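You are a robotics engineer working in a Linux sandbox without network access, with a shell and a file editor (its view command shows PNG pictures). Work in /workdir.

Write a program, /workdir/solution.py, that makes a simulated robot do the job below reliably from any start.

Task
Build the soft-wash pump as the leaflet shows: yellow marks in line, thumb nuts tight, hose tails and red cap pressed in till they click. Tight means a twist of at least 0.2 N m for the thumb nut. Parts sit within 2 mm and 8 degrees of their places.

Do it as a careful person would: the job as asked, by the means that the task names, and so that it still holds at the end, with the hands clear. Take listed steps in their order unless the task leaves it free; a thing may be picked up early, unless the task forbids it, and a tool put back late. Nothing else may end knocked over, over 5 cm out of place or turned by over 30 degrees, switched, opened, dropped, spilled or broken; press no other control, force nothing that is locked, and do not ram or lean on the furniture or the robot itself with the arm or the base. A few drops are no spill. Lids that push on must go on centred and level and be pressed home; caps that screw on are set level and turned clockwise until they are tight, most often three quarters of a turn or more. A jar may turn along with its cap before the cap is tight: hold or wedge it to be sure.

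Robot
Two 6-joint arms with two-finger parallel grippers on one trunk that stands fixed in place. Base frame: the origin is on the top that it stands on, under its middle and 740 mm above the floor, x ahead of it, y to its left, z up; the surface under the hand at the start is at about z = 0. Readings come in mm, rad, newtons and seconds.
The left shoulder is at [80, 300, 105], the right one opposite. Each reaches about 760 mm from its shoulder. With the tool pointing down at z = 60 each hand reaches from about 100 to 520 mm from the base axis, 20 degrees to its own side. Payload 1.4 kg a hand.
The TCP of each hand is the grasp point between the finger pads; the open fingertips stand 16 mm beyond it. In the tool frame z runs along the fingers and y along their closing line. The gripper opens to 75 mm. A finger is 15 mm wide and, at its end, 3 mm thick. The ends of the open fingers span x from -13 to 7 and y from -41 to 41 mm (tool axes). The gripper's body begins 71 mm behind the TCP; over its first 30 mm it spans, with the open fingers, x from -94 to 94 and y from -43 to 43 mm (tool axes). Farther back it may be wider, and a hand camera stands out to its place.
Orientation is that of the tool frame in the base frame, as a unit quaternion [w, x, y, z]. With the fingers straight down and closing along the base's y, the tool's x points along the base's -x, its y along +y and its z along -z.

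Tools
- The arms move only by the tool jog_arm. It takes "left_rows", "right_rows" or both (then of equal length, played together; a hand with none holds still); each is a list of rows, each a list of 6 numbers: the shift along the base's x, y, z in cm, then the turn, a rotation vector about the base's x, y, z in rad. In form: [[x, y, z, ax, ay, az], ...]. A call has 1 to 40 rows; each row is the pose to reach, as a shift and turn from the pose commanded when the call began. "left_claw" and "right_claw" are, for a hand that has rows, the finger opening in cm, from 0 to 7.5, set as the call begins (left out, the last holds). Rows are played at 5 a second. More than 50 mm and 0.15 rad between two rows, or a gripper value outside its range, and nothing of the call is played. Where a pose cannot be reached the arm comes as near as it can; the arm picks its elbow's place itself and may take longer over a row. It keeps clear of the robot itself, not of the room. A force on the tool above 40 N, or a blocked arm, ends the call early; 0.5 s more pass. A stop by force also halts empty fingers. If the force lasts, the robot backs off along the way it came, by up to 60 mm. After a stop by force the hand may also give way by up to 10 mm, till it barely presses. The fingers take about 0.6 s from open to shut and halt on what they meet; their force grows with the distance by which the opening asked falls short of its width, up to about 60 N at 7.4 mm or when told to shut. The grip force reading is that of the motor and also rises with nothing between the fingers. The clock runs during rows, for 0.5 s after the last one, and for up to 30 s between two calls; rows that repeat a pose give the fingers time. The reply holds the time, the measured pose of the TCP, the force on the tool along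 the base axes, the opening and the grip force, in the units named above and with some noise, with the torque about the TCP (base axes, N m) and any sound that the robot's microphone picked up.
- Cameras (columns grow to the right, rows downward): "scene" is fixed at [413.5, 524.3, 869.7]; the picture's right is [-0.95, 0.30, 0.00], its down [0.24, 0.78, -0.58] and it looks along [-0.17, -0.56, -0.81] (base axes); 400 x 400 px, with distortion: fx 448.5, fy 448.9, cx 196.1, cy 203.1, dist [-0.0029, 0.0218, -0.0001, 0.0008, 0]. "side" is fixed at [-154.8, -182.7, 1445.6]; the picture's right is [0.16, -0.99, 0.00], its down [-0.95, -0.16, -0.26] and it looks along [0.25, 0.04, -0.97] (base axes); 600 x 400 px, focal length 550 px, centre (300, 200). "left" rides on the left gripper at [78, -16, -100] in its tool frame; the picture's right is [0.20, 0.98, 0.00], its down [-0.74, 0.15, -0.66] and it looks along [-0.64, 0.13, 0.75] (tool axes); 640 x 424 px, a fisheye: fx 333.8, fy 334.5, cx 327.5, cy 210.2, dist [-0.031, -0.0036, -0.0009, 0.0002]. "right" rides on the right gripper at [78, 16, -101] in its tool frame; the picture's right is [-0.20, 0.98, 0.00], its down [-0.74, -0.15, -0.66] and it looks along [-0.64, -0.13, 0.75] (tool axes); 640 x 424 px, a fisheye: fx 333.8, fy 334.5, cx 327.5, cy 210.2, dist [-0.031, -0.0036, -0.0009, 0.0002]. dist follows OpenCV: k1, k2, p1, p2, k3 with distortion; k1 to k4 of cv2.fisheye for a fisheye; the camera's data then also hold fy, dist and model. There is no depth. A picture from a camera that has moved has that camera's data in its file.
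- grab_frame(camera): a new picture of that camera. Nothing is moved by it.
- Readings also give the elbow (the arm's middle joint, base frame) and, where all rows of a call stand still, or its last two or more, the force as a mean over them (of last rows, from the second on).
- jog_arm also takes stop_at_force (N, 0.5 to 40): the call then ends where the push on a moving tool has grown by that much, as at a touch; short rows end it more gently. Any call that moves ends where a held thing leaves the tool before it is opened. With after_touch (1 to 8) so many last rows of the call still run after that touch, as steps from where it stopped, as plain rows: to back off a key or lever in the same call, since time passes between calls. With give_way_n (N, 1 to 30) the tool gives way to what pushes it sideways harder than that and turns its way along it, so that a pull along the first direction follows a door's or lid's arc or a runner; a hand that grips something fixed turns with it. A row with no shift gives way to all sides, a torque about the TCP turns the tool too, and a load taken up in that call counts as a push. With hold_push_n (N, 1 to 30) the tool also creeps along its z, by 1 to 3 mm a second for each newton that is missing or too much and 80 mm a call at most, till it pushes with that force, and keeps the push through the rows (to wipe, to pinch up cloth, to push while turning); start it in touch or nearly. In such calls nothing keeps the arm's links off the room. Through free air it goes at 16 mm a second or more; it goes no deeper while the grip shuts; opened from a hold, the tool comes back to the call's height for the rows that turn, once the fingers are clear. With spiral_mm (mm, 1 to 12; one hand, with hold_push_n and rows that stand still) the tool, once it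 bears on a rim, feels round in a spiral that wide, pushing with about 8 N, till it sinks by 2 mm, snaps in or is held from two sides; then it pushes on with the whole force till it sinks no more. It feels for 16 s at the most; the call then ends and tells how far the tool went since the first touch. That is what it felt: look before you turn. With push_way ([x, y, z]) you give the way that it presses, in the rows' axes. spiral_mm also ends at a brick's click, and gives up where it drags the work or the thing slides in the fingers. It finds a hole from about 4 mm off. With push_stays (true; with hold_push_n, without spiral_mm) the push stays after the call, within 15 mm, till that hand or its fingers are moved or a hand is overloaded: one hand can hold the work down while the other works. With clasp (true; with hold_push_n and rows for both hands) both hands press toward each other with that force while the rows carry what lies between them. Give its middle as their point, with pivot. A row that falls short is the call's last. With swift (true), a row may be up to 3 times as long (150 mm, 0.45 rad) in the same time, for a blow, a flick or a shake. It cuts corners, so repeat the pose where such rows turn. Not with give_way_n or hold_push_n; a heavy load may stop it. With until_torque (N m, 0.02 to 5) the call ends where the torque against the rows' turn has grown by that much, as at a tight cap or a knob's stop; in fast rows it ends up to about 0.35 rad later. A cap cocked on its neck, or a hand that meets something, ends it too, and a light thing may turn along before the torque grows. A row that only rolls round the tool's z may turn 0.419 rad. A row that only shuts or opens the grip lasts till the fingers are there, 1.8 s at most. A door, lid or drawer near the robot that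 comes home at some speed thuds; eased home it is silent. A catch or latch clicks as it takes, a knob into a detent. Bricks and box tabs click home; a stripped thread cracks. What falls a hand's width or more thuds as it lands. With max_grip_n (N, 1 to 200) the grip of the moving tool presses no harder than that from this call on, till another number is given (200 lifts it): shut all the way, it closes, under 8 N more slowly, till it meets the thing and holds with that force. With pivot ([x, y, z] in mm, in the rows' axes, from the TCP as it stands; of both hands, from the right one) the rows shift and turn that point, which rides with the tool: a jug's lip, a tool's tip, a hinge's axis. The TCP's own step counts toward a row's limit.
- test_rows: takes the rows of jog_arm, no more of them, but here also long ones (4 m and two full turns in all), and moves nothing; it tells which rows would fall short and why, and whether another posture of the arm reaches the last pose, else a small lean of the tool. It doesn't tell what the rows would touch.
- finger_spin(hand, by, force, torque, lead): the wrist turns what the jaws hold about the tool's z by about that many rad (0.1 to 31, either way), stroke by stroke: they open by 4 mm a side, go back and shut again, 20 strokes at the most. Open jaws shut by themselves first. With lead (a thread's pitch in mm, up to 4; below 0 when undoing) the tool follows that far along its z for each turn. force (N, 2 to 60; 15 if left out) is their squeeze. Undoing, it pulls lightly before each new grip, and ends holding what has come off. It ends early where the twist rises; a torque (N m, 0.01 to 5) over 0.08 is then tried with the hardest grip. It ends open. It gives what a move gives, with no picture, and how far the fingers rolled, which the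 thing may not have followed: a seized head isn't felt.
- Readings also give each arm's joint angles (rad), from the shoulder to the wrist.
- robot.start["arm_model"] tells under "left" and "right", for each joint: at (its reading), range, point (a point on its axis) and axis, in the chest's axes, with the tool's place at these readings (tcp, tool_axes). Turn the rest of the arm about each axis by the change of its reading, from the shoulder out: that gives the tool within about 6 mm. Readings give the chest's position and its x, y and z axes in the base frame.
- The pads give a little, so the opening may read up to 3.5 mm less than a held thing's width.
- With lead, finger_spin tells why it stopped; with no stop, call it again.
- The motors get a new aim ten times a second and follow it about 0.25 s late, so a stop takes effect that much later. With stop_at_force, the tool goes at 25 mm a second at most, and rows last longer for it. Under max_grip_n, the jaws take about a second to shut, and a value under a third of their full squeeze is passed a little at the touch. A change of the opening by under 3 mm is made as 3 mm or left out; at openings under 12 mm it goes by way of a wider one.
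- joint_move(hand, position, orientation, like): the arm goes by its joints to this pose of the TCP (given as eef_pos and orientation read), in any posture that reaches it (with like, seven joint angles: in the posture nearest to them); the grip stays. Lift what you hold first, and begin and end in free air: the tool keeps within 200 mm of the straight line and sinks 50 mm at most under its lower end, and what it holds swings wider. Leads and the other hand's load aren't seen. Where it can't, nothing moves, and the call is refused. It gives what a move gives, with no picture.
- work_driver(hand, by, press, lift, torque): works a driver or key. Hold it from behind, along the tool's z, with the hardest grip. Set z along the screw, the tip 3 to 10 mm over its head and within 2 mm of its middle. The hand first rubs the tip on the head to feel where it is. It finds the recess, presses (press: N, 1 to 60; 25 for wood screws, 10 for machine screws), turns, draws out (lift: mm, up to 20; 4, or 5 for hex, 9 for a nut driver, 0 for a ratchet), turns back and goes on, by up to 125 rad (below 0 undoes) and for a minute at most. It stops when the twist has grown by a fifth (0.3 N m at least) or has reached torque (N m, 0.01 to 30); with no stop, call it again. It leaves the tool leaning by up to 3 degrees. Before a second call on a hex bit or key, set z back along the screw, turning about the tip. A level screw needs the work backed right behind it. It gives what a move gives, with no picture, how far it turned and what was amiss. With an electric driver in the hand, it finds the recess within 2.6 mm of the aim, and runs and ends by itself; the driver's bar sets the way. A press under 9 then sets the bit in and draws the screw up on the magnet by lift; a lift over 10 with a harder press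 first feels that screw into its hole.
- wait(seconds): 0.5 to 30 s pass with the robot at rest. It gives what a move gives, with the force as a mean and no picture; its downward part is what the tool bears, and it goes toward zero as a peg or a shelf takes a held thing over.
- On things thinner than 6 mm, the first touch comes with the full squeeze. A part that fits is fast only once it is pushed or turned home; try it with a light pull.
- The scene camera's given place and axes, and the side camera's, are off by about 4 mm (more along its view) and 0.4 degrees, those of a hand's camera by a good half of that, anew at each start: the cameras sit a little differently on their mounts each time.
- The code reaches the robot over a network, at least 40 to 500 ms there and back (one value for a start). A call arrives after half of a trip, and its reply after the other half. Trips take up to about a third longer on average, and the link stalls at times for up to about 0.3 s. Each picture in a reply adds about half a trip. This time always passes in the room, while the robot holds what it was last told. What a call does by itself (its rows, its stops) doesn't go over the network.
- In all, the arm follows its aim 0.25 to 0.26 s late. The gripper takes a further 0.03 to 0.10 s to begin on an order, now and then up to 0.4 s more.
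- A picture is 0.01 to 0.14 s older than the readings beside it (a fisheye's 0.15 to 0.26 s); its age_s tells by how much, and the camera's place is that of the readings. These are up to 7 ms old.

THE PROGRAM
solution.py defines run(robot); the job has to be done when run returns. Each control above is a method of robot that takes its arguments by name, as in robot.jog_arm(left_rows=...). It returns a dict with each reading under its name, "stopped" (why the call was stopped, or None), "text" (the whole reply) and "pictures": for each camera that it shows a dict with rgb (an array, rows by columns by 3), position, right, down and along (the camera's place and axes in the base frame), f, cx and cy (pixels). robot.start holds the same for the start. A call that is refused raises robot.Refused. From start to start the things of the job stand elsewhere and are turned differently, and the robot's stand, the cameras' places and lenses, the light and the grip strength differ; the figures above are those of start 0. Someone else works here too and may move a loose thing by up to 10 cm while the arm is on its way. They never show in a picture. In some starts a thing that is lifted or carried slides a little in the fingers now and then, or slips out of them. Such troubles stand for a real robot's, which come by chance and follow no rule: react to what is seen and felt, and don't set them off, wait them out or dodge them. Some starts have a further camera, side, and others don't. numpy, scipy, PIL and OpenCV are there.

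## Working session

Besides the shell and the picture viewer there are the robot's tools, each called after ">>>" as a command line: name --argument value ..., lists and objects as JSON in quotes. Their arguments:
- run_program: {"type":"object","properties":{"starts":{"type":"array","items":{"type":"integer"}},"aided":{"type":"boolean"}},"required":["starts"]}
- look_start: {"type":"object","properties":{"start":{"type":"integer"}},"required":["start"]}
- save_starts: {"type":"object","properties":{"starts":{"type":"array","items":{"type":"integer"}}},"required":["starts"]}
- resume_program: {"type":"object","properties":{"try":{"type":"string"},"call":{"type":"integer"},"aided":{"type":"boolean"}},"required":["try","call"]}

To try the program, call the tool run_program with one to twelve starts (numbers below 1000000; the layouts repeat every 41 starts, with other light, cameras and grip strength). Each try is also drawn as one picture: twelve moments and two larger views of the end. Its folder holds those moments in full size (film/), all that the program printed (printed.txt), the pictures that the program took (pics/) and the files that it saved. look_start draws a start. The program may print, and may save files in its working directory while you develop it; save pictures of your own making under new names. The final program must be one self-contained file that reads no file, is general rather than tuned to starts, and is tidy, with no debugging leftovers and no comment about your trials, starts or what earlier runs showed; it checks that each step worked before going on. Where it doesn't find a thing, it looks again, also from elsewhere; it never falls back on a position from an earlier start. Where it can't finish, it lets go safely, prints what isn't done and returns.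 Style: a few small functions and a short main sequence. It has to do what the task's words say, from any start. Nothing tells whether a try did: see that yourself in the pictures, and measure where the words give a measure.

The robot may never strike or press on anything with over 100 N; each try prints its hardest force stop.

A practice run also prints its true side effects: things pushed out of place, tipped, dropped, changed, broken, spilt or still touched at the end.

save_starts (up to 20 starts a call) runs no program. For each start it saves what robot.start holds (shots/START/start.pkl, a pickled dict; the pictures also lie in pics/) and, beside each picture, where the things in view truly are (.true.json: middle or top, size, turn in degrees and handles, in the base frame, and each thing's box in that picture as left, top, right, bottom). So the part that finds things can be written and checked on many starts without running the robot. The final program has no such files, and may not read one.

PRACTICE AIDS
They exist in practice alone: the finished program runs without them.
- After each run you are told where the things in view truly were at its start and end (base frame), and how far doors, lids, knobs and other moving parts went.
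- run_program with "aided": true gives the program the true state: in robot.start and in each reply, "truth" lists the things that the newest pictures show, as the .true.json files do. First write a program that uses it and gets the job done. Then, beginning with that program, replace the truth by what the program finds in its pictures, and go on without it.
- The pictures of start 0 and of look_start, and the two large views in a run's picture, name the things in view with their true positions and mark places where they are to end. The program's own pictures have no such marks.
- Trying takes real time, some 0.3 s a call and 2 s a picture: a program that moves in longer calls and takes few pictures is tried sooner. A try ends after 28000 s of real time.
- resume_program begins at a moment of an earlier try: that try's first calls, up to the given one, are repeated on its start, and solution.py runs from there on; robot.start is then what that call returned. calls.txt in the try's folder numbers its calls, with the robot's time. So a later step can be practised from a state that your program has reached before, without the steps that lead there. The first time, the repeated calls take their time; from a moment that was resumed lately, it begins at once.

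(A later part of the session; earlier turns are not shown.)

```bash
cd /workdir && cat src/d_chain.py src/e_arm.py src/f_scene.py
```

```text
# ---------------------------------------------------------------- kinematics

def spins(axis, angles):
    """Turns about the x, y or z axis (0, 1, 2), one for each angle."""
    out = np.zeros(np.shape(angles) + (3, 3))
    i, j = (axis + 1) % 3, (axis + 2) % 3
    out[..., axis, axis] = 1
    out[..., i, i] = out[..., j, j] = np.cos(angles)
    out[..., j, i] = np.sin(angles)
    out[..., i, j] = -out[..., j, i]
    return out


class Chain:
    """The six joints of an arm. All angles are zero with the arm straight up, and count about z, y, y, y, x, z."""

    AXES = (2, 1, 1, 1, 0, 2)
    LEAST_BEND = 0.45

    def __init__(self, model, chest):
        used = [0, 1, 3, 4, 5, 6]
        at, ranges, points, axes = (np.array(model[key], float)[used] for key in ("at", "range", "point", "axis"))
        zero = np.array([0, 0, 0, 0, np.pi / 2, 0])
        moved, joints, signs = np.eye(4), [], []
        for k in range(6):
            joints.append(apply(moved, points[k]) + chest)
            signs.append(np.sign((moved[:3, :3] @ axes[k])[self.AXES[k]]))
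            moved = moved @ turned(np.eye(4), unit(axes[k]) * (zero[k] - at[k]), points[k])
        self.limits = np.sort((ranges - zero[:, None]) * np.array(signs)[:, None], axis=1)
        self.limits[2, 0] = self.LEAST_BEND
        self.base = joints[0] * (1, 1, 0)
        wrist = np.array([joints[5][0], self.base[1], joints[4][2]])
        path = [self.base, *joints[1:4], wrist, wrist, apply(moved, model["tcp"]) + chest]
        self.links = np.diff(path, axis=0) * (1, 0, 1)

    def joints(self, angles):
        """The turn of the tool, and the places of the base, shoulder, elbow, wrist (three) and tool."""
        angles = np.asarray(angles)
        turn, places = np.eye(3), [np.broadcast_to(self.base, angles.shape[:-1] + (3,))]
        for k, axis in enumerate(self.AXES):
            turn = turn @ spins(axis, angles[..., k])
            places.append(places[-1] + turn @ self.links[k])
        return turn, np.stack(places, -2)

    def forward(self, angles):
        turn, places = self.joints(angles)
        out = np.zeros(turn.shape[:-2] + (4, 4))
        out[..., :3, :3], out[..., :3, 3], out[..., 3, 3] = turn, places[..., -1, :], 1
        return out

    def inverse(self, frames):
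        """The angles for tool poses; out of reach, the elbow's lies beyond its limit."""
        wrist = frames[..., :3, 3] - frames[..., :3, :3] @ self.links[5] - self.base
        swing = np.arctan2(wrist[..., 1], wrist[..., 0])
        local = spins(2, -swing) @ frames[..., :3, :3]
        pitch = np.arctan2(local[..., 0, 2], local[..., 2, 2]) % (2 * np.pi)
        side = -np.arcsin(np.clip(local[..., 1, 2], -1, 1))
        roll = np.arctan2(local[..., 1, 0], local[..., 1, 1])
        out = np.hypot(wrist[..., 0], wrist[..., 1]) - self.links[0, 0] - self.links[3, 2] * np.sin(pitch)
        rise = wrist[..., 2] - self.links[0, 2] - self.links[3, 2] * np.cos(pitch)
        upper, fore = np.linalg.norm(self.links[1:3], axis=1)
        bend = np.arccos(np.clip((out ** 2 + rise ** 2 - upper ** 2 - fore ** 2) / (2 * upper * fore), -1, 1))
        shoulder = np.arctan2(out, rise) - np.arctan2(fore * np.sin(bend), upper + fore * np.cos(bend))
        elbow = np.where(bend > 0, bend - np.arctan2(self.links[2, 0], self.links[2, 2]), -1.0)
        return np.stack([swing, shoulder, elbow, pitch - shoulder - elbow, side, roll], -1)

    def room(self, angles):
        """How far the joint that is nearest to a limit is from it; a nearly straight elbow counts as a limit."""
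        return np.minimum(angles - self.limits[:, 0], self.limits[:, 1] - angles).min(-1)


# ---------------------------------------------------------------- the arms

FINGER = np.array([(16, -3, 2), (-10, -32, 7), (-45, -88, 21), (-54, -100, 24), (-68, -100, 24)], float)
FINGER_EDGE = 7.0


def finger_balls():
    """Balls (x, y, z, radius) that fill a finger, whose sections are (z, least x, thickness)."""
    balls = []
    for z in (14.5, 11, 7, 2, -4, -12, -22, -33, -45, -57):
        least, thick = (np.interp(-z, -FINGER[:, 0], FINGER[:, k]) for k in (1, 2))
        radius = max(1.5, thick / 2)
        balls += [(x, radius, z, radius) for x in np.linspace(least + radius, FINGER_EDGE - radius, 3 if z > 5 else 5)]
    for z in np.arange(-14, -68, -6.5):
        least, thick = (np.interp(-z, -FINGER[:, 0], FINGER[:, k]) for k in (1, 2))
        balls += [(FINGER_EDGE - 2, 2, z, 2), (FINGER_EDGE - 2, thick - 2, z, 2), (least + 2, 2, z, 2)]
    return np.array(balls)


def finger_blocks():
    blocks = []
    for (front, least, thin), (back, wide, thick) in zip(FINGER[:2], FINGER[1:]):
        blocks.append(Block((wide, 0, back), (FINGER_EDGE, thick, front),
                            ((back - front, 0, least - wide), (least, 0, front)),
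                            ((0, front - back, thick - thin), (0, thin, front))))
    return blocks


FINGER_BALLS, FINGER_BLOCKS = finger_balls(), finger_blocks()
BODY_BALLS = np.array([(x, y, -76, 12) for x in np.linspace(-88, -3, 6) for y in (-34, -12, 12, 34)]
                      + [(-44, 0, z, 32) for z in (-105, -135)] + [(-86, 0, -90, 18)]
                      + [(x, 0, -112, 16) for x in (5, 30, 55)], float)


class Arm:
    """An arm's moves and readings, and the errors between these readings and the room."""

    # joint zeros, camera shift and turn, sag of joints 2 to 5, shift and turn of the arm's foot
    SPREAD = np.r_[[0.04] * 6, [2.5] * 3, [0.005] * 3, [0.008] * 4, 8, 8, 3, 0.015, 0.015, 0.003]
    USUAL = np.r_[np.zeros(12), 0.004, 0.008, 0.003, 0.01, np.zeros(6)]
    SHAKE = np.array([0.8, 1.0, -1.0, 1.0, 1.0, 1.0])
    STIFFNESS = 1000 * np.array([80, 80, 80, 12, 12, 11.0])

    def __init__(self, robot, name):
        self.robot, self.name = robot, name
        self.side = 1 if name == "left" else -1
        self.chain = Chain(robot.start["arm_model"][name], np.array(robot.start["chest position"]))
        self.errors, self.clicks = self.USUAL, 0
        self.take(robot.start)
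        self.aim = self.angles
        self.mount = inv(self.chain.forward(self.angles)) @ Shot(robot.start["pictures"][name]).read
        self.held = self.home = self.mat_colour = None

    def take(self, reply):
        turn = Rotation.from_quat(np.roll(reply[self.name + "_orientation"], -1)).as_matrix()
        self.angles = self.chain.inverse(pose(turn, reply[self.name + "_eef_pos"]))
        self.gap = reply[self.name + "_finger_gap"]
        self.force = np.array(reply[self.name + "_wrist_force"])
        self.clicks += any(sound in reply.get("text", "") for sound in ("snap", "click"))
        self.reply = reply

    def slack(self, angles, errors):
        """How far the joints truly are from their readings: their zeros, and their sag under the arm's weight."""
        turn, places = self.chain.joints(angles)
        hand = places[..., 4, :] + 60 * turn[..., 2]
        pitch = spins(2, angles[..., 0])
        side = pitch @ spins(1, angles[..., 1:4].sum(-1))

        def lever(joint, weight, axis=pitch[..., 1]):
            return (np.cross(weight - places[..., joint, :], -UP) * axis).sum(-1)

        elbow, wrist = places[..., 2, :], places[..., 3, :]
        levers = [(lever(1, hand) + 0.8 * lever(1, wrist) + 0.8 * lever(1, elbow)) / 400,
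                  (lever(2, hand) + 0.8 * lever(2, wrist)) / 300, lever(3, hand) / 130, lever(4, hand, side[..., 0]) / 60]
        out = np.zeros(angles.shape) + errors[:6]
        out[..., 1:5] += np.stack(levers, -1) * errors[12:16]
        return out

    def foot(self, errors):
        return turned(pose(None, errors[16:19]), errors[19:22], self.chain.base)

    def tool(self, angles=None, errors=None):
        """Where the tool truly is at these readings."""
        angles = self.angles if angles is None else angles
        errors = self.errors if errors is None else errors
        return self.foot(errors) @ self.chain.forward(angles + self.slack(angles, errors))

    def lens(self, errors=None):
        return twisted(self.mount, (self.errors if errors is None else errors)[6:12])

    def solve(self, frames):
        """The readings at which the tool truly has these poses."""
        angles = self.chain.inverse(inv(self.foot(self.errors)) @ frames)
        return angles - self.slack(angles, self.errors)

    def within_limits(self, angles):
        return np.clip(angles, *(self.chain.limits + (0.05, -0.05)).T)

    def bend(self, angles, point, force):
        """How far the joints' aim has to lie beyond the angles for a point of the tool to push with the force."""
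        places = self.tool(angles + 1e-3 * np.eye(7, 6))[:, :3] @ np.r_[point, 1]
        return (places[:6] - places[6]) @ force / 1e-3 / self.STIFFNESS

    def rows(self, path):
        start = self.chain.forward(self.aim)
        rows = [between(start, frame) * (0.1, 0.1, 0.1, 1, 1, 1) for frame in self.chain.forward(np.array(path))]
        return {self.name + "_rows": np.array(rows).tolist()}

    def may_reach(self, frame):
        """Whether the robot lets the tool come to this pose, which it does not close to its own body."""
        inward = 6 * unit(self.chain.base - frame[:3, 3])
        text = self.robot.test_rows(**self.rows(np.linspace(self.aim, self.solve(shifted(frame, inward)), 5)[1:]))["text"]
        return "body" not in text or "no clear posture" not in text

    def play(self, path, **options):
        """Plays joint angles as rows; tells whether all of them were played."""
        for first in range(0, len(path), 40):
            part = path[first:first + 40]
            self.take(self.robot.jog_arm(**self.rows(part), **options))
            if self.reply["stopped"] or "out of reach" in self.reply["text"] or "the measured one" in self.reply["text"]:
                self.aim = self.angles
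                return False
            self.aim = part[-1]
        return True

    def stretch(self, start, end, pace=1.0):
        """Joint angles from start to end, in steps that one row may take."""
        frames = self.chain.forward(np.linspace(start, end, 9))
        steps = np.abs([between(a, b) for a, b in zip(frames, frames[1:])])
        size = max(np.linalg.norm(steps[:, :3], axis=1).max() / 42, np.linalg.norm(steps[:, 3:], axis=1).max() / 0.135)
        return np.linspace(start, end, int(8 * size / pace) + 2)[1:]

    def sweep(self, *stops, pace=1.0):
        stops = (self.aim,) + stops
        rows = []
        for start, end in zip(stops, stops[1:]):
            if np.abs(end - start).max() > 1e-6:
                steps = self.stretch(start, end, pace)
                before = steps[-2] if len(steps) > 1 else start
                rows += [0.6 * start + 0.4 * steps[0], *steps[:-1], 0.35 * before + 0.65 * end, end]
        return self.play(rows + [stops[-1]])

    def tremor(self, sizes):
        """Small swings of all joints, to and fro from row to row."""
        return np.outer(np.asarray(sizes) * (-1) ** np.arange(len(sizes)), self.SHAKE)

    def settle(self, size=0.02, count=10):
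        """Shakes the joints free of their friction, less and less, and takes where they come to rest for their aim.

        Tells whether that could be done, which it can't while the hand bears on something.
        """
        self.play(self.aim + self.tremor(np.r_[np.linspace(size, 0, count + 1), 0]))
        miss, free = self.angles - self.aim, self.force[2] < 3.5
        self.aim = self.aim + free * miss * np.interp(np.abs(miss), (0.002, 0.008), (0.5, 1))
        return free

    def glide(self, frame, step=8.0, shake=0.008, **options):
        """Moves the tool straight to the pose, with a tremor that keeps the joints from sticking."""
        start = self.tool(self.aim)
        twist = between(start, frame)
        count = int(max(np.linalg.norm(twist[:3]) / step, np.linalg.norm(twist[3:]) / 0.08)) + 2
        path = self.solve(np.array([twisted(start, twist * share) for share in np.linspace(0, 1, count + 1)[1:]]))
        return self.play([*(path + self.tremor([shake] * count)), path[-1]], **options)

    def away_from(self, frame):
        return np.linalg.norm(self.tool()[:3, 3] - frame[:3, 3])

    def reach(self, frame):
        """Brings the tool to the pose as exactly as the joints' friction allows; tells whether nothing was in its way."""
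        for attempt in range(5):
            if (attempt and not self.settle(0.014, 6)) or not self.glide(frame, 4):
                return False
            note(None, 'miss', between(self.tool(), frame) * DEG, self.force)
            if self.away_from(frame) < 1.5 + 0.2 * attempt:
                break
        return True

    def grip(self, gap, rows=4, **options):
        self.play([self.aim] * rows, **{self.name + "_claw": float(np.clip(gap, 0, 75)) / 10}, **options)

    def shot(self):
        shot = Shot(self.robot.grab_frame(camera=self.name)["pictures"][self.name])
        shot.arm, shot.angles, shot.gap = self, self.angles, self.gap
        shot.frame = self.lens()
        shot.masked = self.own_outline(shot)
        return shot.placed()

    def own_outline(self, shot):
        """The pixels that the hand covers, in a shot whose frame is given in the tool's axes."""
        blocks = [[(x, y, z) for x in (9, -100) for y in (-46, 0, 46) for z in (-65, -110)]]
        for side, sections in itertools.product((-1, 1), zip(FINGER, FINGER[1:])):
            blocks.append([(x, side * (self.gap / 2 + y), z) for z, least, thick in sections
                           for x in (least, FINGER_EDGE) for y in (0, thick)])
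        mask = np.zeros(shot.masked.shape, np.uint8)
        for block in blocks:
            cv2.fillConvexPoly(mask, cv2.convexHull(shot.project(block).round().astype(np.int32)), 1)
        return cv2.dilate(mask, np.ones((7, 7))) > 0

    def fingers(self, gap):
        """The fingers as bodies in the tool's axes."""
        return [(block, pose(np.diag([1, side, 1]), (0, side * gap / 2, 0))) for side in (-1, 1) for block in FINGER_BLOCKS]

    def body(self):
        """The fingers, the hand and the arm as bodies in the room."""
        centres, radii = self.balls(self.angles, self.gap)
        fingers = [(block, self.tool() @ at) for block, at in self.fingers(self.gap + 1)]
        return fingers + [(Balls(centres[radii > 9], radii[radii > 9]), np.eye(4))]

    def load(self):
        return None if self.held is None else self.held.shape.balls(self.held.frame)

    def balls(self, angles, gap, load=None):
        """The middles of balls that fill the hand and the arm at these readings, and their radii."""
        fingers = FINGER_BALLS + (0, gap / 2, 0, 0)
        hand = np.vstack([fingers, fingers * (1, -1, 1, 1), BODY_BALLS, (88, -18 * self.side, -108, 21)])
        hand = hand if load is None else np.vstack([load, hand])
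        turn, places = self.chain.joints(angles + self.slack(angles, self.errors))
        middles = places[..., 6:, :] + hand[:, :3] @ np.swapaxes(turn, -1, -2)
        links = np.r_[np.eye(7)[3:5], np.linspace(np.eye(7)[2], np.eye(7)[3], 5)[:-1]] @ places
        motor = places[..., 4, :] + 64 * unit(np.cross(places[..., 4, :] - places[..., 3, :], spins(2, angles[..., 0])[..., 1]))
        middles = np.concatenate([middles, motor[..., None, :], links], -2)
        return apply(self.foot(self.errors), middles), np.r_[hand[:, 3], 44, 50, 46, [44] * 4]

    def keep_out(self, angles=None):
        """Balls that the other arm has to keep out of."""
        angles = self.aim if angles is None else angles
        centres, radii = self.balls(angles, self.gap, self.load())
        few = (radii > 13) | (np.arange(len(radii)) % 5 == 0)
        upper = np.linspace(*self.chain.joints(angles)[1][1:3], 4)
        return np.r_[centres[few], upper], np.r_[radii[few] + np.where(radii[few] > 40, 40, 25), [95] * 4]


# ---------------------------------------------------------------- the bench

# What is fixed to the bench, measured from the point of its top that lies under the motor.
FLANGE, RACK_TOP, FAR = 102.0, 15.0, 2000.0
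MAT_GRACE = 2.5  # the fingertips may brush the mat
MAT = Block((-400, -600, -FAR), (370, 600, FAR))
RACK = Block((-65, -312, -FAR), (85, -120, RACK_TOP))
STAND = Block((-61, -61, -FAR), (61, 61, 9))
POST = Block((-42, -42, -FAR), (42, 42, FLANGE - 10))
WALLS = [Block((-FAR, -FAR, -FAR), (FAR, -610, FAR)), Block((375, -FAR, -FAR), (FAR, FAR, FAR)),
         Block((-FAR, 680, -FAR), (FAR, FAR, 320))]
# The leaflet, from the middle of its lower edge, and the room in which it stands.
LEAFLET = Block((0, -210, -FAR), (195, 210, 272), ((-0.906, 0, 0.423), (0, 0, 0)))
LEAFLET_ROOM = Block((120, -300, -FAR), (FAR, 300, 290), ((-0.906, 0, 0.423), (120, 0, 0)))
# The robot's own mast, and the foot of an arm.
MAST = Shape(stack((FAR, 52)))
ARM_POST = Shape(stack((130, 48)))
ARM_PLATE = Block((-38, -102, -FAR), (38, 102, 6))


class Thing:
    def __init__(self, kind, frame):
        self.kind, self.frame, self.shape = kind, frame, SHAPES[kind]
        self.body = [(self.shape, np.eye(4))]
        self.width = None
        self.sightings = []

    @property
    def middle(self):
        return apply(self.frame, UP * self.shape.height / 2)


class Scene:
    """What is known of the bench: the motor, the parts that are built on it and those that lie about."""

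    def __init__(self, robot):
        self.robot = robot
        self.arms = [Arm(robot, name) for name in HANDS]
        self.motor = self.leaflet = None
        self.built = [(SHAPES["motor"], np.eye(4))]
        self.done = 0
        self.loose, self.last_seen, self.vain = [], None, []
        self.landmarks = []
        self.dice = np.random.default_rng(1)

    def other(self, arm):
        return self.arms[arm is self.arms[0]]

    def ground(self):
        return standing(self.motor.frame[:3, 3] * (1, 1, 0), heading(self.motor.frame[:3, 0]))

    def pump(self):
        return [(shape, self.motor.frame @ at) for shape, at in self.built]

    def trays(self):
        """The low, flat furniture that parts can lie on."""
        return [(RACK, self.ground())] + [(ARM_PLATE, pose(None, arm.chain.base)) for arm in self.arms]

    def uprights(self):
        robot = [(MAST, np.eye(4))] + [(ARM_POST, pose(None, arm.chain.base)) for arm in self.arms]
        leaflet = (LEAFLET_ROOM, self.ground()) if self.leaflet is None else (LEAFLET, self.ground() @ self.leaflet)
        return [(block, self.ground()) for block in (POST, *WALLS)] + robot + [leaflet]

    def furniture(self):
        return self.trays() + self.uprights() + [(STAND, self.ground())]

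    def level(self, place):
        """The height of the bench, or of the tray that lies there."""
        over = [block.offsets[2] for block, frame in self.trays() if block.distance(apply(inv(frame), place * (1, 1, 0))) < 0]
        return max(over, default=0.0)

    def bodies(self, skip=None):
        return self.pump() + [(thing.shape, thing.frame) for thing in self.loose if thing is not skip]

    def crowds(self, thing):
        """Whether the thing would lie inside one that is known."""
        return any(shape.distance(apply(inv(frame), thing.middle)) < 3 for shape, frame in self.bodies())

    def failures(self, thing):
        """The tool poses at which a part that lay about here was not got."""
        return [tool for tool in self.vain if np.linalg.norm(tool[:3, 3] - thing.middle) < thing.shape.radius + 25]

    def gaps(self, points, radii, bodies, enough=40.0, floor=True):
        """How far each ball is from the bench, its furniture and the bodies."""
        flat, radii = points.reshape(-1, 3), np.broadcast_to(radii, points.shape[:-1]).ravel()
        least = np.minimum(flat[:, 2] + MAT_GRACE if floor else FAR, radii + enough)
        low, high = flat.min(0), flat.max(0)
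        for shape, frame in self.furniture() + bodies:
            near = slice(None)
            if isinstance(shape, Shape) and shape is not MAST:
                size = np.hypot(shape.radius, shape.height) + enough
                if np.linalg.norm(frame[:3, 3] - frame[:3, 3].clip(low, high)) > size + radii.max():
                    continue
                near = ((flat - frame[:3, 3]) ** 2).sum(1) < (size + radii) ** 2
            least[near] = np.minimum(least[near], shape.distance(apply(inv(frame), flat[near])))
        return (least - radii).reshape(points.shape[:-1])

    def clearance(self, arm, angles, gap, bodies=None, load=None, others=None):
        """For each posture, how far the arm and its load (balls in the tool's axes) keep from everything."""
        points, radii = arm.balls(angles, gap, load)
        radii = radii + np.where(radii > 13, 6, 0)
        least = self.gaps(points, radii, self.bodies() if bodies is None else bodies).min(-1)
        few = (radii > 13) | (np.arange(len(radii)) % 14 == 0)
        points, radii = points[:, few], radii[few]
        centres, sizes = self.other(arm).keep_out(others)
        near = np.linalg.norm(centres - centres.clip(points.min((0, 1)), points.max((0, 1))), axis=1) < sizes + 90
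        for centre, size in zip(centres[near], sizes[near]):
            least = np.minimum(least, (np.linalg.norm(points - centre, axis=-1) - radii).min(-1) - size)
        places = arm.chain.joints(angles)[1]
        for share in np.linspace(0, 0.8, 5):
            upper = places[:, 1:2] + share * (places[:, 2:3] - places[:, 1:2])
            least = np.minimum(least, (np.linalg.norm(points - upper, axis=-1) - radii)[:, :-6].min(-1) - 45)
        wrist_out = ((places[:, 4] - arm.chain.base) * spins(2, angles[:, 0])[..., 0]).sum(1)
        return np.minimum(least, wrist_out - 40)

    def in_sight(self, eye, points, bodies=()):
        return ~hidden(eye, points, self.furniture() + list(bodies))


def hidden(eye, points, bodies, skin=0.0):
    out = np.zeros(len(points), bool)
    for shape, frame in bodies:
        out |= shape.hides(apply(inv(frame), eye), apply(inv(frame), points), skin)
    return out
```

```bash
cd /workdir && cat src/g_moves.py src/h_calibration.py src/i_colour.py
```

```text
# ---------------------------------------------------------------- moving about

TUCKED = np.array([0.0, -0.1, 1.3, 1.4, 0.0, 0.0])


class Trouble(Exception):
    """A step that did not work."""


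def way_is_free(scene, arm, stops):
    """Whether the arm keeps well clear on its way, and no nearer at the ends than it has to."""
    path = np.vstack([stops[0]] + [arm.stretch(a, b, 0.45) for a, b in zip(stops, stops[1:])])
    clear = scene.clearance(arm, path, arm.gap, load=arm.load())
    run = np.r_[0, np.cumsum(np.linalg.norm(np.diff(arm.tool(path)[:, :3, 3], axis=0), axis=1))]
    wanted = np.minimum(clear[0] + 0.1 * run, clear[-1] + 0.1 * (run[-1] - run)) - 4
    return (clear >= np.minimum(wanted, 20)).all()


def lifted(scene, arm, angles):
    """The posture raised straight up till the arm is well clear, as far as its joints allow."""
    frames = np.array([shifted(arm.tool(angles), UP * height) for height in range(12, 90, 12)])
    postures = np.vstack([angles, arm.within_limits(arm.solve(frames))])
    clear = scene.clearance(arm, postures, arm.gap, load=arm.load())
    clear[np.logical_or.accumulate(clear < clear[0] - 3)] = -FAR
    return postures[np.argmax(clear.clip(None, 28))]


def route(scene, arm, start, goal):
    """Stops on a free way to the goal: straight, or grown from both ends by postures nearer to the tucked one."""
    if way_is_free(scene, arm, [start, goal]):
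        return [start, goal]
    ways = [[start]], [[goal]]
    for attempt in range(2, 300):
        mine, others = ways[attempt % 2], ways[1 - attempt % 2]
        way = mine[scene.dice.integers(len(mine))] if attempt > 20 else mine[0]
        share = scene.dice.uniform(0, 1, 6) if attempt > 20 else min(1.0, 0.125 * attempt) * scene.dice.uniform(0.5, 1)
        noise = scene.dice.normal(0, min(0.3, 0.01 * max(0, attempt - 8)), 6)
        way = way + [arm.within_limits(way[-1] + share * (TUCKED - way[-1]) * (0.3 * (attempt > 20), 1, 1, 1, 0.5, 0) + noise)]
        if scene.clearance(arm, way[-1][None], arm.gap, load=arm.load())[0] > 20 and way_is_free(scene, arm, way):
            mine.append(way)
            for other in sorted(others, key=lambda other: np.linalg.norm(other[-1] - way[-1]))[:3]:
                if way_is_free(scene, arm, way + other[::-1]):
                    return (way + other[::-1])[::-1 if attempt % 2 else 1]
    return None


def travel(scene, arm, goal):
    """Lifts the hand clear, takes it over the goal and lowers it there."""
    for _ in range(3):
        if arm.away_from(arm.tool(arm.aim)) > 12:
            arm.sweep(lifted(scene, arm, arm.aim))
            arm.settle()
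        stops = route(scene, arm, lifted(scene, arm, arm.aim), lifted(scene, arm, goal))
        if stops is not None and arm.sweep(*stops, goal):
            return
    raise Trouble(f"the {arm.name} arm found no free way")


def park(scene, arm):
    """Tucks the arm in and swings it as far out of the way as the room allows."""
    if arm.home is None:
        postures = TUCKED + np.outer(np.linspace(0.8, 0, 5) * arm.side, np.eye(6)[0])
        arm.home = postures[np.argmax(scene.clearance(arm, postures, 75).clip(None, 25))]
    if np.abs(arm.home - arm.aim).max() > 0.1:
        travel(scene, arm, arm.home)


def take_turn(scene, arm, gap=None):
    """Parks the other arm, lifts this one clear and opens its fingers to the gap."""
    park(scene, scene.other(arm))
    arm.sweep(lifted(scene, arm, arm.aim))
    if gap is not None:
        arm.grip(gap, rows=3)


def view_postures(scene, arm, target, distance, rise=(0.7, 1.4), count=5000, most=150):
    """Free postures from which the hand's camera has the target in the clear part of its picture."""
    draw = scene.dice.uniform
    ray = spins(2, draw(-np.pi, np.pi, count)) @ spins(1, np.pi / 2 + draw(*rise, count))
    aside = spins(0, draw(-0.44, -0.3, count)) @ spins(1, draw(-0.3, 0.3, count))
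    frames = np.tile(np.eye(4), (count, 1, 1))
    frames[:, :3, :3] = ray @ spins(2, draw(-np.pi, np.pi, count)) @ aside
    frames[:, :3, 3] = target - ray[:, :, 2] * draw(*distance, (count, 1))
    angles = arm.solve(frames @ inv(arm.lens()))
    angles = angles[arm.chain.room(angles) > 0.1][:most]
    if len(angles):
        angles = angles[scene.clearance(arm, angles, arm.gap, load=arm.load()) > 20]
    return angles


def look(scene, arm):
    shot = arm.shot()
    shot.others = scene.other(arm).angles
    return shot


def look_from(scene, arm, angles):
    travel(scene, arm, angles)
    arm.settle(0.015, 6)
    return look(scene, arm)


# ---------------------------------------------------------------- finding the motor, and the arms' errors

class Sighting:
    """A thing's pose in a camera's axes, with weights for its errors."""

    def __init__(self, shot, fit):
        self.arm, self.angles = shot.arm, shot.angles
        self.seen = inv(shot.frame) @ fit.frame
        doubt = np.linalg.inv(fit.information + np.diag([1e-4] * 3 + [1.0] * 3)) + np.diag([0.36] * 3 + [2e-5] * 3)
        self.weights = np.linalg.cholesky(np.linalg.inv(doubt)).T


def calibrate(scene):
    """Fits both arms' errors, and where the landmarks stand on the level bench, to all sightings."""
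    marks, size = scene.landmarks, len(Arm.SPREAD)
    frames = np.array([mark.frame for mark in marks])
    groups = []
    for arm in scene.arms:
        mine = [(k, s) for k, mark in enumerate(marks) for s in mark.sightings if s.arm is arm]
        groups.append([np.array(column) for column in zip(*[(k, s.angles, s.seen, s.weights) for k, s in mine])])

    def placed(values):
        moves, out = values[2 * size:].reshape(-1, 3), frames.copy()
        out[:, :2, 3] += moves[:, :2]
        out[:, :3, :3] = spins(2, moves[:, 2]) @ frames[:, :3, :3]
        return out

    def misses(values):
        where, out = placed(values), [(values - usual) / spread]
        for arm, errors, group in zip(scene.arms, values[:2 * size].reshape(2, -1), groups):
            if group:
                index, angles, seen, weights = group
                found = arm.tool(angles, errors) @ arm.lens(errors) @ seen
                turn = rotvec(found[:, :3, :3] @ where[index, :3, :3].transpose(0, 2, 1))
                miss = (weights @ np.c_[found[:, :3, 3] - where[index, :3, 3], turn][..., None])[..., 0]
                out.append((miss / (1 + (miss ** 2).sum(1, keepdims=True) / 16) ** 0.25).ravel())
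        return np.concatenate(out)

    spread = np.r_[Arm.SPREAD, Arm.SPREAD, np.tile([100, 100, 0.5], len(marks))]
    usual = np.r_[Arm.USUAL, Arm.USUAL, np.zeros(3 * len(marks))]
    start = np.r_[scene.arms[0].errors, scene.arms[1].errors, np.zeros(3 * len(marks))]
    best = least_squares(misses, start, x_scale=spread, max_nfev=8, ftol=1e-4).x
    for arm, errors in zip(scene.arms, best[:2 * size].reshape(2, -1)):
        arm.errors = errors
    for mark, frame in zip(marks, placed(best)):
        mark.frame = frame


def spot_pump(scene, shot, frame, reach):
    """The pump's pose in one picture, if it is near the frame."""
    found, _ = search_edges(shot, scene.built, frame, reach, slack=5)
    fit = fit_edges([shot], scene.built, found, [10, 10, 10, 0.1, 0.1, 0.1], (8, 8, 6, 4, 3, 2, 2))
    return fit if fit.share > 0.62 and fit.count > 250 else None


def find_motor(scene):
    """Looks along the middle of the bench, with both arms kept on their inner sides."""
    for arm in scene.arms:
        arm.grip(0, rows=1)
        arm.sweep(TUCKED)
    for shoulder, arm in itertools.product((-0.1, 0.1, -0.3), scene.arms):
        for swing in (0.1, -0.25, -0.6):
            arm.sweep(np.array([swing * arm.side, shoulder, 1.4 - shoulder, 1.4, 0.6 * arm.side, -1.8 * arm.side]))
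            shot = arm.shot()
            guesses = [standing((x, y, FLANGE)) for x in (300, 360, 420) for y in range(-300, 301, 60)]
            fits = [spot_pump(scene, shot, guess, 45) for guess in guesses if shot.shows(shot.project(guess[:3, 3]))[0]]
            fit = max(filter(None, fits), key=lambda fit: fit.share, default=None)
            if fit and fit.share > 0.72:
                scene.motor = Thing("motor", standing((*fit.frame[:2, 3], FLANGE), heading(fit.frame[:3, 0])))
                scene.motor.sightings.append(Sighting(shot, fit))
                scene.landmarks.append(scene.motor)
                return calibrate(scene)
        arm.sweep(TUCKED)
    raise Trouble("the motor was not found")


def learn_errors(scene, arm, wanted=9):
    """Looks at the motor from postures that differ as much as they can."""
    take_turn(scene, arm)
    used = [sighting.angles for sighting in scene.motor.sightings[1:] if sighting.arm is arm]
    for attempt in range(2 * wanted):
        if len(used) >= wanted:
            break
        near = max(230, 330 - 15 * attempt) if len(used) < 2 else 230
        postures = view_postures(scene, arm, scene.motor.middle, (near, near + 100), (0.5, 1.3))
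        if not len(postures):
            continue
        apart = np.linalg.norm((postures[:, None] - np.array(used or [arm.aim])) * (1, 1, 1, 1, 1, 0.5), axis=2).min(1)
        shot = look_from(scene, arm, postures[apart.argmax() if used else apart.argmin()])
        fit = spot_pump(scene, shot, scene.motor.frame, 45 if len(used) < 3 else 15)
        if fit:
            used.append(shot.angles)
            scene.motor.sightings.append(Sighting(shot, fit))
            calibrate(scene)
    if len(used) < 4:
        raise Trouble(f"the {arm.name} camera did not see the motor well")


# ---------------------------------------------------------------- hues

# Logarithms of red to green and of blue to green, less those of the mat.
TINTS = [("mat", 0, 0), ("mat", -0.05, -0.05), ("grey", 0.22, 0.2), ("grey", 0.24, 0.08), ("green", -0.36, -0.28),
         ("blue", -0.12, 0.5), ("brass", 0.3, -0.26), ("brass", 0.15, -0.38), ("orange", 0.8, -0.42), ("red", 0.72, 0.1)]
HUES = {name: k for k, name in enumerate(["mat", "tray", "red", "orange", "brass", "green", "blue", "grey"])}
GLARE = {"brass": "grey", "orange": "brass"}
UNKNOWN = -1


def worth_of(hue):
    """How much a pixel of each hue, or of none, speaks for a face of this hue."""
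    worth = np.full(len(HUES) + 1, 0.2, np.float32)
    worth[[HUES["mat"], HUES["tray"], UNKNOWN, HUES[GLARE.get(hue, hue)], HUES[hue]]] = -1, -0.4, 0, 0.7, 1
    return worth


WORTH = np.array([worth_of(hue) for hue in HUES])


def uneven(light, face, size):
    """The pixels that edges set off from the plain face about them, leaving out its dark holes."""
    def morphed(image, how, width):
        return cv2.morphologyEx(image.astype(np.float32), how, cv2.getStructuringElement(cv2.MORPH_ELLIPSE, (int(width) | 1,) * 2))

    steep = morphed(cv2.blur(light, (2, 2)), cv2.MORPH_GRADIENT, 3)
    dark = morphed(light < np.median(light[face]) - 0.7, cv2.MORPH_OPEN, 0.35 * size)
    edges = face & (steep > 2 * np.median(steep[face]) + 0.04) & (morphed(dark, cv2.MORPH_DILATE, 0.35 * size + 5) == 0)
    return morphed(morphed(edges, cv2.MORPH_CLOSE, 0.7 * size), cv2.MORPH_OPEN, 0.35 * size) > 0


def read_hues(scene, shot):
    """Gives each pixel its hue. Pixels on the furniture or on the robot get none, but for parts in front of them."""
    rows, columns = shot.masked.shape
    pixels = np.stack(np.meshgrid(np.arange(1.5, columns, 4), np.arange(1.5, rows, 4)), -1)
    eye, flat = shot.frame[:3, 3], pixels.reshape(-1, 2)
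    ground, rays = shot.on_level(flat, 0), shot.rays(flat)

    def spread(mask):
        return cv2.resize(mask.reshape(pixels.shape[:2]).astype(np.float32), (columns, rows)) > 0.3

    blind = hidden(eye, ground, scene.uprights() + scene.pump(), -4) | (MAT.distance(apply(inv(scene.ground()), ground)) > 0)
    for arm in scene.arms:
        centres, radii = arm.balls(shot.angles if arm is shot.arm else shot.others, 75)
        keep = slice(-4, None) if arm is shot.arm else radii > 7
        away = centres[keep] - eye
        blind |= (rays @ away.T > np.sqrt(np.maximum((away ** 2).sum(1) - (radii[keep] + 5) ** 2, 0))).any(1)
    blind = spread(blind) | shot.masked
    blind[np.hypot(*(np.moveaxis(np.mgrid[:rows, :columns][::-1], 0, -1) - shot.centre).T).T > 0.97 * shot.focal[0]] = True
    stand = spread(hidden(eye, ground, [(STAND, scene.ground())], -4))
    trays = spread(hidden(eye, ground, scene.trays(), -4))
    logs = np.log(shot.rgb + 4)
    mat = ~(blind | stand | trays | spread(hidden(eye, ground, scene.bodies(), -4)))
    if mat.sum() > 8000:
        shot.arm.mat_colour = np.median(logs[mat][::7], 0)
    logs -= shot.arm.mat_colour
    red, blue = logs[..., 0] - logs[..., 1], logs[..., 2] - logs[..., 1]
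    nearest = np.argmin([(red - a) ** 2 + (blue - b) ** 2 for _, a, b in TINTS], 0)
    hues = np.array([HUES[name] for name, _, _ in TINTS], np.int16)[nearest]
    shot.tints = hues.copy()
    light = logs.mean(2)
    size = int(13 * max(1, 260 / eye[2]))
    around = cv2.morphologyEx(cv2.morphologyEx(light, cv2.MORPH_CLOSE, np.ones((size,) * 2)), cv2.MORPH_OPEN, np.ones((3 * size,) * 2))
    dull = light < np.maximum(around, np.median(light[trays & ~blind]) if (trays & ~blind).any() else -FAR) + 0.25
    rack = spread(RACK.distance(apply(inv(scene.ground()), shot.on_level(flat, RACK_TOP) * (1, 1, 0))) < -7)
    if (rack & ~blind).any():
        dull &= ~uneven(light, rack & ~blind, size)
    hues[(trays & dull & (hues == HUES["grey"])) | (stand & np.isin(hues, (HUES["grey"], HUES["blue"])))] = HUES["tray"]
    hues[blind] = UNKNOWN
    shot.hues = hues


class TopView:
    """The share of each hue over a square of the bench, as the shots show it."""

    CELL = 3.0

    def __init__(self, shots, middle, reach, height=12.0, tints=False):
        steps = np.arange(-reach, reach + 1, self.CELL)
        self.places = np.stack(np.meshgrid(steps + middle[0], steps + middle[1], [height], indexing="ij"), -1)[:, :, 0]
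        self.votes = np.zeros((len(HUES),) + self.places.shape[:2], np.float32)
        flat = self.places.reshape(-1, 3)
        for shot in shots:
            pixels = shot.project(flat).reshape(self.places.shape[:2] + (2,)).astype(np.float32)
            labels = (shot.tints if tints else shot.hues).astype(np.float32)
            labels[shot.masked] = UNKNOWN
            hues = cv2.remap(labels, pixels, None, cv2.INTER_NEAREST, borderValue=UNKNOWN)
            away = shot.frame[:3, 3] - self.places
            weight = np.clip((unit(away)[..., 2] - 0.42) * 4, 0, 1) * (np.linalg.norm(away, axis=2) < 640)
            self.votes += (hues == np.arange(len(HUES))[:, None, None]) * weight
        self.seen = self.votes.sum(0) - 0.6 * self.votes[HUES["tray"]]

    def share(self, hues, outer, inner=-1.0):
        """The share of the hues on a ring about each cell."""
        steps = np.arange(-int(outer / self.CELL), int(outer / self.CELL) + 1) * self.CELL
        radius = np.hypot(*np.meshgrid(steps, steps))
        band = ((radius <= outer) & (radius > inner)).astype(np.float32)
        part, whole = (cv2.filter2D(cells, -1, band / band.sum()) for cells in (self.votes[np.unique(hues)].sum(0), self.seen))
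        return part / np.maximum(whole, 0.5)

    def near(self, place, radius):
        return np.linalg.norm(self.places[..., :2] - place[:2], axis=2) < radius

    def peak(self, scores):
        best = np.unravel_index(scores.argmax(), scores.shape)
        return self.places[best], scores[best]


def find_leaflet(scene, shots):
    """Fits the leaflet's lower edge and corners to where the mat ends."""
    view = TopView(shots, apply(scene.ground(), (200, 0, 0)), 360, height=0.0, tints=True)
    mat = cv2.blur(np.minimum(view.votes[HUES["mat"]] / np.maximum(0.4 * view.seen, 0.3), 1), (3, 3))
    along, back = np.linspace(-200, 200, 21), np.linspace(6, 40, 5)
    inner = np.array([(7, y, 0) for y in along] + [(x, y, 0) for x in back for y in (-203, 203)])
    outer = np.array([(-7, y, 0) for y in along] + [(x, y, 0) for x in back for y in (-217, 217)])

    def score(frames):
        cells = [(np.einsum("nij,kj->nki", frames[:, :2, :3], points) + frames[:, None, :2, 3] - view.places[0, 0, :2])
                 / view.CELL for points in (outer, inner)]
        return np.subtract(*(cv2.remap(mat, c[..., ::-1].astype(np.float32), None, cv2.INTER_LINEAR).mean(1) for c in cells))

    shifts = np.array([standing((x, y, 0)) for x in range(100, 230, 3) for y in range(-99, 100, 3)])
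    frames = [shifts @ standing((0, 0, 0), yaw) for yaw in np.arange(-0.12, 0.121, 0.01)]
    scores = np.array([score(scene.ground() @ some) for some in frames])
    best = np.unravel_index(scores.argmax(), scores.shape)
    scene.leaflet = frames[best[0]][best[1]] if scores[best] > 0.4 else None
    return scores[best]
```

```bash
cd /workdir && cat src/j_identify.py src/k_seats.py src/k_survey.py
```

```text
# ---------------------------------------------------------------- telling the parts and their poses

RESTING = [6, 6, 2.5, 0.02, 0.02, 0.3]
ALONE = np.eye(4)


def coat_of(kind):
    """The part's body as its hues divide it, and the hue of each of its solids."""
    shape, hues = COATS.get(kind) or (SHAPES[kind], [KINDS[kind].hue] * len(SHAPES[kind].solids))
    return shape, [HUES[hue] for hue in hues]


def hues_of(kind):
    """The hues that speak for the part."""
    return np.flatnonzero((WORTH[[hue for hue in coat_of(kind)[1] if hue]] > 0.5).any(0))


def silhouette(shot, frame, shape, values):
    """The corner of the patch of a picture that the body covers, and the patch with the values of its solids."""
    circle = np.array([polar(1, a) for a in np.linspace(0, 2 * np.pi, 16, endpoint=False)])
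    rims = np.array([[(x, y, z) + r * circle for z in (low, high)] for x, y, low, high, r in shape.solids])
    points = apply(frame, rims.reshape(len(rims), -1, 3))
    pixels = shot.project(points.reshape(-1, 3)).reshape(len(rims), -1, 2)
    corner = np.floor(pixels.min((0, 1))).astype(int) - 3
    mask = np.zeros(np.ceil(pixels.max((0, 1)) - corner + 4).astype(int)[::-1], np.uint8)
    for k in np.argsort(-np.linalg.norm(points.mean(1) - shot.frame[:3, 3], axis=1)):
        cv2.fillConvexPoly(mask, cv2.convexHull(((pixels[k] - corner) * 8).round().astype(np.int32)), values[k], shift=3)
    return corner, mask


def patch(image, corner, size, outside=0):
    return cv2.warpAffine(image, np.c_[np.eye(2), -corner], tuple(int(n) for n in size), flags=cv2.INTER_NEAREST,
                          borderValue=outside)


def explain(shots, thing):
    """Takes the pixels that a known thing covers out of the shots' hues."""
    for shot in shots:
        corner, mask = silhouette(shot, thing.frame, thing.shape, [1] * len(thing.shape.solids))
        shot.hues[patch(cv2.dilate(mask, np.ones((7, 7))), -corner, shot.hues.shape[::-1]) > 0] = UNKNOWN


def slide_over(shots, kind, frame, reach):
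    """The frame shifted over the bench to where the part covers most of its hues, and that area."""
    steps = np.arange(-reach, reach + 0.1, 1.5)
    shifts = np.stack(np.meshgrid(steps, steps, [0.0]), -1)[:, :, 0]
    middle, total = apply(frame, UP * SHAPES[kind].height / 2), 0
    for shot in shots:
        corner, mask = silhouette(shot, frame, *coat_of(kind))
        moves = (shot.project(middle + shifts.reshape(-1, 3)) - shot.project(middle)).reshape(shifts.shape[:2] + (2,))
        pad = int(np.abs(moves).max()) + 2
        hues = patch(shot.hues, corner - pad, np.array(mask.shape[::-1]) + 2 * pad, UNKNOWN)
        areas = sum(cv2.matchTemplate(WORTH[hue][hues], (mask == hue).astype(np.float32), cv2.TM_CCORR)
                    for hue in set(coat_of(kind)[1]) if hue)
        pixel = np.linalg.norm(middle - shot.frame[:3, 3]) / shot.focal[0]
        total = total + cv2.remap(cv2.dilate(areas, np.ones((3, 3))) + areas, (moves + pad).astype(np.float32), None,
                                  cv2.INTER_LINEAR) * pixel ** 2 / 2
    return shifted(frame, shifts[np.unravel_index(total.argmax(), total.shape)]), total.max() / len(shots)


def fill(shot, kind, frame):
    """The share of the part's known pixels that have the right hue."""
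    corner, mask = silhouette(shot, frame, *coat_of(kind))
    inside = patch(shot.hues, corner, mask.shape[::-1], UNKNOWN)[mask > 0]
    return (WORTH[mask[mask > 0], inside] > 0.5).sum() / max((inside != UNKNOWN).sum(), 0.3 * len(inside), 1)


def fit_resting(shots, kind, frame, others=()):
    """Fits the body in each shot alone, as their poses differ a little; gives the fits and their mean frame."""
    bodies = [(SHAPES[kind], ALONE)]
    fits = []
    for shot in shots:
        start = search_edges(shot, bodies, frame, 5, others, 1)[0]
        fits.append(fit_edges([shot], bodies, start, RESTING, (4, 3, 2, 2), others, frame))
    weights = np.array([(fit.share ** 2 * fit.count + 1e-6) / np.linalg.norm(frame[:3, 3] - shot.frame[:3, 3]) ** 2
                        for shot, fit in zip(shots, fits)])
    step = np.average([between(frame, fit.frame) for fit in fits], 0, weights)
    return fits, twisted(frame, step * (1, 1, 0, 0, 0, 1))


def best_shots(shots, place, count=3):
    """The nearest shots that have the place in plain view."""
    def plain(shot):
        pixels = shot.project(place + np.r_[np.eye(3), -np.eye(3)] * 6)
        return shot.shows(pixels).all() and (shot.hues[tuple(pixels.round().astype(int).T[::-1])] != UNKNOWN).sum() > 3

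    good = filter(plain, shots)
    return sorted(good, key=lambda shot: np.linalg.norm(shot.frame[:3, 3] - place))[:count]


def rest_poses(scene, kind, place):
    """For each way in which the part can rest at the place, its poses. In the rack it may stand in a hole."""
    shape = SHAPES[kind]
    for level in sorted({scene.level(place + polar(12, angle)) for angle in range(6)}):
        for tilt in KINDS[kind].rests:
            yaws = np.arange(16) * np.pi / 8 if 0 < tilt < FLIPPED else [0]
            yield [shape.resting(tilt, yaw, np.r_[place[:2], level]) for yaw in yaws]
        if level == RACK_TOP and len(shape.solids) > 1:
            yield [shape.resting(0, 0, np.r_[place[:2], level - min(shape.solids[0, 3], 11)])]


def judged(shots, kind, frame, others):
    """The part fitted near the frame, with how well it explains the edges and hues of the shots."""
    fits, frame = fit_resting(shots, kind, frame, others)
    thing = Thing(kind, frame)
    thing.edges = np.mean([fit.share for fit in fits])
    thing.fill = np.mean([fill(shot, kind, fit.frame) for shot, fit in zip(shots, fits)])
    thing.merit = thing.edges - max(0, abs(thing.fill - KINDS[kind].share) - 0.15)
    return thing


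def small_part(scene, shots, kinds, hue, place, others, expected=None):
    """Of the small parts of these kinds and this hue, in all their resting poses, the likeliest at the place."""
    guesses = []
    for kind in (kind for kind in kinds if kind not in PLATES and HUES[hue] in hues_of(kind)):
        for rank, frames in enumerate(rest_poses(scene, kind, place)):
            slid = sorted((slide_over(shots, kind, frame, 15) for frame in frames), key=lambda pair: -pair[1])
            guesses += [(kind, frame, area, 0.08 * (rank == 0) - 0.15 * (hue != KINDS[kind].hue)) for frame, area in slid[:4]]
    guesses = [(judged(shots, kind, frame, others), area, bonus)
               for kind, frame, area, bonus in sorted(guesses, key=lambda guess: -guess[2])[:10]]
    if expected is not None:
        thing = judged(shots, expected.kind, expected.frame, others)
        area = slide_over(shots, thing.kind, thing.frame, 3)[1]
        guesses.append((thing, area, 0.02 + 0.08 * (abs(lean(thing.frame) - KINDS[thing.kind].rests[0]) < 0.1)))
    most = max(100, *(area for _, area, _ in guesses))
    note(None, 'guesses', *['%s %.0f e%.2f f%.2f a%.0f =%.2f;' % (g.kind, 57.3 * lean(g.frame), g.edges, g.fill, a, g.merit + b + 0.8 * a / most) for g, a, b in sorted(guesses, key=lambda g: -g[0].merit - g[2] - 0.8 * g[1] / most)[:3]])
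    return max(guesses, key=lambda guess: guess[0].merit + 0.8 * guess[1] / most + guess[2])[0]


def turn_plate(shots, kind, frame, others):
    """The plate near the frame, turned so that its holes and bosses lie on those of the shots."""
    yaws = np.arange(0, 2 * np.pi if kind == "cover" else THIRD, np.pi / 45)
    scores = np.zeros(len(yaws))
    for shot, fit in zip(shots, fit_resting(shots, kind, frame, others)[0]):
        for k, yaw in enumerate(yaws):
            _, pixels, normals = shot.outline([(SHAPES[kind], fit.frame @ standing((0, 0, 0), yaw))], others)
            if len(pixels):
                offsets, strengths = shot.nearest_edges(pixels, normals, 2)
                scores[k] += np.mean(strengths / (strengths + 4) * np.exp(-offsets ** 2 / 2))
    return judged(shots, kind, frame @ standing((0, 0, 0), yaws[scores.argmax()]), others)


def plate_place(shots, kind, middle, reach):
    """Where the top view looks most like this plate, and how much."""
    view, hues = TopView(shots, middle, reach, SHAPES[kind].solids[0, 3]), hues_of(kind)
    inside = view.share(HUES["mat"], 15) if kind == "housing" else view.share(hues, 34)
    return view.peak(view.share(hues, 50, 37) * inside.clip(None, 0.7) / 0.7)


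def hue_peaks(shots, kinds, middle, reach):
    """The places in the top view where a hue of the small parts of these kinds gathers, with that hue."""
    view = TopView(shots, middle, reach)
    for hue in (hue for hue in HUES if any(HUES[hue] in hues_of(kind) for kind in kinds if kind not in PLATES)):
        scores = view.share(HUES[hue], 16 if hue == "red" else 7)
        for _ in range(16):
            place, score = view.peak(scores)
            if score < (0.22 if hue == "red" else 0.35):
                break
            scores[view.near(place, 14)] = 0
            if TopView(shots, place, 6).votes[HUES[hue]].mean() > 0.15 or hue == "red":
                yield hue, place


def read_unexplained(scene, shots, skip=None):
    """Gives the shots the hues of all that is not known."""
    for shot in shots:
        read_hues(scene, shot.placed())
    for thing in scene.loose:
        if thing is not skip:
            explain(shots, thing)


def take_stock(scene, shots, middle=(300, 0), reach=690):
    """Adds the missing parts that the shots show within reach of the middle."""
    def accept(thing):
        filled = thing.fill / KINDS[thing.kind].share
        plain = thing.edges > 0.42 and filled > 0.5 and thing.edges + filled > 1.12
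        behind_arm = thing.middle[0] < 30 and abs(thing.middle[1]) > 190
        if plain and not behind_arm and not scene.crowds(thing):
            note(None, 'FOUND', thing.kind, thing.middle, 57.3 * lean(thing.frame), thing.edges, thing.fill)
            scene.loose.append(thing)
            explain(shots, thing)

    read_unexplained(scene, shots)
    kinds = missing(scene)
    for kind in (kind for kind in kinds if kind in PLATES):
        place, score = plate_place(shots, kind, middle, reach)
        near = best_shots(shots, place)
        if score > 0.55 and near:
            frame = slide_over(near, kind, standing(place * (1, 1, 0)), 15)[0]
            accept(turn_plate(near, kind, frame, scene.bodies()))
    for hue, place in hue_peaks(shots, kinds, middle, reach):
        if best_shots(shots, place):
            accept(small_part(scene, best_shots(shots, place), kinds, hue, place, scene.bodies()))


# ---------------------------------------------------------------- the leaflet's steps

# A part's place in the motor's axes, how far above it the part meets the hole or pin that guides it,
# and from how far above it the part may slide home by itself.
Seat = namedtuple("Seat", "kind frame lead slide", defaults=(1.0,))
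STEPS = [
    Seat("bearing", standing((0, 0, 0)), 12.5, 5),
    Seat("housing", standing((0, 0, 0)), STUD_TOP, 5),
    Seat("diaphragm", standing((0, 0, 20)), STUD_TOP - 20),
    *[Seat("piston", standing(polar(25, (k + 0.5) * THIRD, 17.2)), 6.8) for k in (0, 2, 1)],
    Seat("plate", standing((0, 0, 24)), STUD_TOP - 24),
    *[Seat("inlet", standing(polar(25, (k + 0.5) * THIRD, 38)), 6) for k in (0, 2, 1)],
    Seat("outlet", standing((0, 0, 48)), 6),
    Seat("cover", standing((0, 0, 44)), STUD_TOP - 44),
    *[Seat("nut", standing(polar(STUD_CIRCLE, k * THIRD, 68)), STUD_TOP - 68, 0) for k in range(3)],
    Seat("cap", standing((0, 0, 80)), 7, 2),
    *[Seat("tail", standing(polar(37, side * THIRD / 2, 63)), 10.3, 3.5) for side in (-1, 1)],
]


def turns_of(kind):
    """The turns about its own axis that leave a part the same."""
    return AROUND[:1] if kind == "cover" else AROUND[::SIDES // 3] if kind in PLATES else AROUND


def release_frames(scene, seat):
    return scene.motor.frame @ shifted(seat.frame, UP * seat.slide) @ turns_of(seat.kind)


def rise_over(seat):
    """How far above where it is let go a part is clear of the pump."""
    return max(seat.lead, STUD_TOP - seat.frame[2, 3]) - seat.slide + 9


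# ---------------------------------------------------------------- finding the parts

def survey(scene, arm, spots, times=2, most=7):
    """Pictures from high up that together show each of the spots so many times."""
    take_turn(scene, arm, 0)
    draw, count = scene.dice.uniform, 400
    flip = scene.dice.choice((-1, 1), count)
    postures = np.c_[draw(-1, 1.7, count) * arm.side, draw(-0.3, 0.5, count), draw(1.1, 1.8, count),
                     draw(1.2, 1.42, count), flip * draw(0.3, 0.9, count), -flip * draw(1.2, 1.9, count)]
    postures = postures[scene.clearance(arm, postures, 0) > 30]
    lens, covers = arm.shot(), []
    for lens.frame in arm.tool(postures) @ arm.lens():
        away = lens.frame[:3, 3] - spots
        near = (np.linalg.norm(away, axis=1) < 540) & (unit(away)[:, 2] > 0.6)
        covers.append(near & lens.shows(lens.project(spots)) & scene.in_sight(lens.frame[:3, 3], spots, scene.pump()))
    covers, needed, chosen = np.array(covers), np.full(len(spots), float(times)), []
    while len(chosen) < most:
        gain = covers @ needed.clip(0) ** 2 * [all(np.abs(q - postures[k]).max() > 0.25 for k in chosen) for q in postures]
        if gain.max() < 1:
            break
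        chosen.append(gain.argmax())
        needed -= covers[chosen[-1]]
    shots = []
    for angles in sorted(postures[chosen], key=lambda q: (q[5] > 0, q[0] * q[5])):
        with contextlib.suppress(Trouble):
            shots.append(look_from(scene, arm, angles))
    return shots


def spots_of(scene, arm):
    """Points on the mat that this arm is the nearer one to, and reaches."""
    spots = np.array([(x, y, 12.0) for x in range(-45, 680, 45) for y in range(-760, 761, 45)])
    keep = (spots[:, 1] * arm.side > -30) & (np.linalg.norm(spots - arm.chain.base, axis=1) < 640)
    keep &= MAT.distance(apply(inv(scene.ground()), spots)) < -60
    return spots[keep & (scene.gaps(spots + 6 * UP, 0.0, []) > 0)]


def surplus(scene, kind):
    """How many more parts of this kind are known than the pump needs."""
    return sum(shape is SHAPES[kind] for shape, _ in scene.bodies()) - sum(seat.kind == kind for seat in STEPS)


def missing(scene):
    return [kind for kind in KINDS if surplus(scene, kind) < 0]


def look_over_bench(scene):
    """Finds the leaflet and the parts in pictures of the whole bench."""
    shots = [shot for arm in scene.arms[::-1] for shot in survey(scene, arm, spots_of(scene, arm))]
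    note(None, 'SURVEY', [shot.n for shot in shots])
    if scene.leaflet is None:
        read_unexplained(scene, shots)
        find_leaflet(scene, shots)
    take_stock(scene, shots)


def look_around(scene, place):
    """Finds the parts near a place."""
    spots = np.array([(x, y, 12.0) for x in range(-120, 121, 30) for y in range(-120, 121, 30)]) + place * (1, 1, 0)
    arm = min(scene.arms, key=lambda arm: np.linalg.norm(place - arm.chain.base))
    shots = survey(scene, arm, spots, 2, 4)
    note(None, 'AROUND', place, [shot.n for shot in shots])
    take_stock(scene, shots, place, 150)


def seek(scene, kind):
    """A loose part of this kind. What is missing is looked for where it was last seen, then everywhere."""
    if scene.last_seen is not None:
        look_around(scene, scene.last_seen)
        scene.last_seen = None
        if missing(scene):
            look_over_bench(scene)
    for attempt in range(3):
        things = [thing for thing in scene.loose if thing.kind == kind]
        if things:
            return min(things, key=lambda thing: (len(scene.failures(thing)), scene.level(thing.middle)))
        scene.loose = [] if attempt else [thing for thing in scene.loose if surplus(scene, thing.kind) <= 0]
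        look_over_bench(scene)
    raise Trouble(f"no {kind} was found")
```

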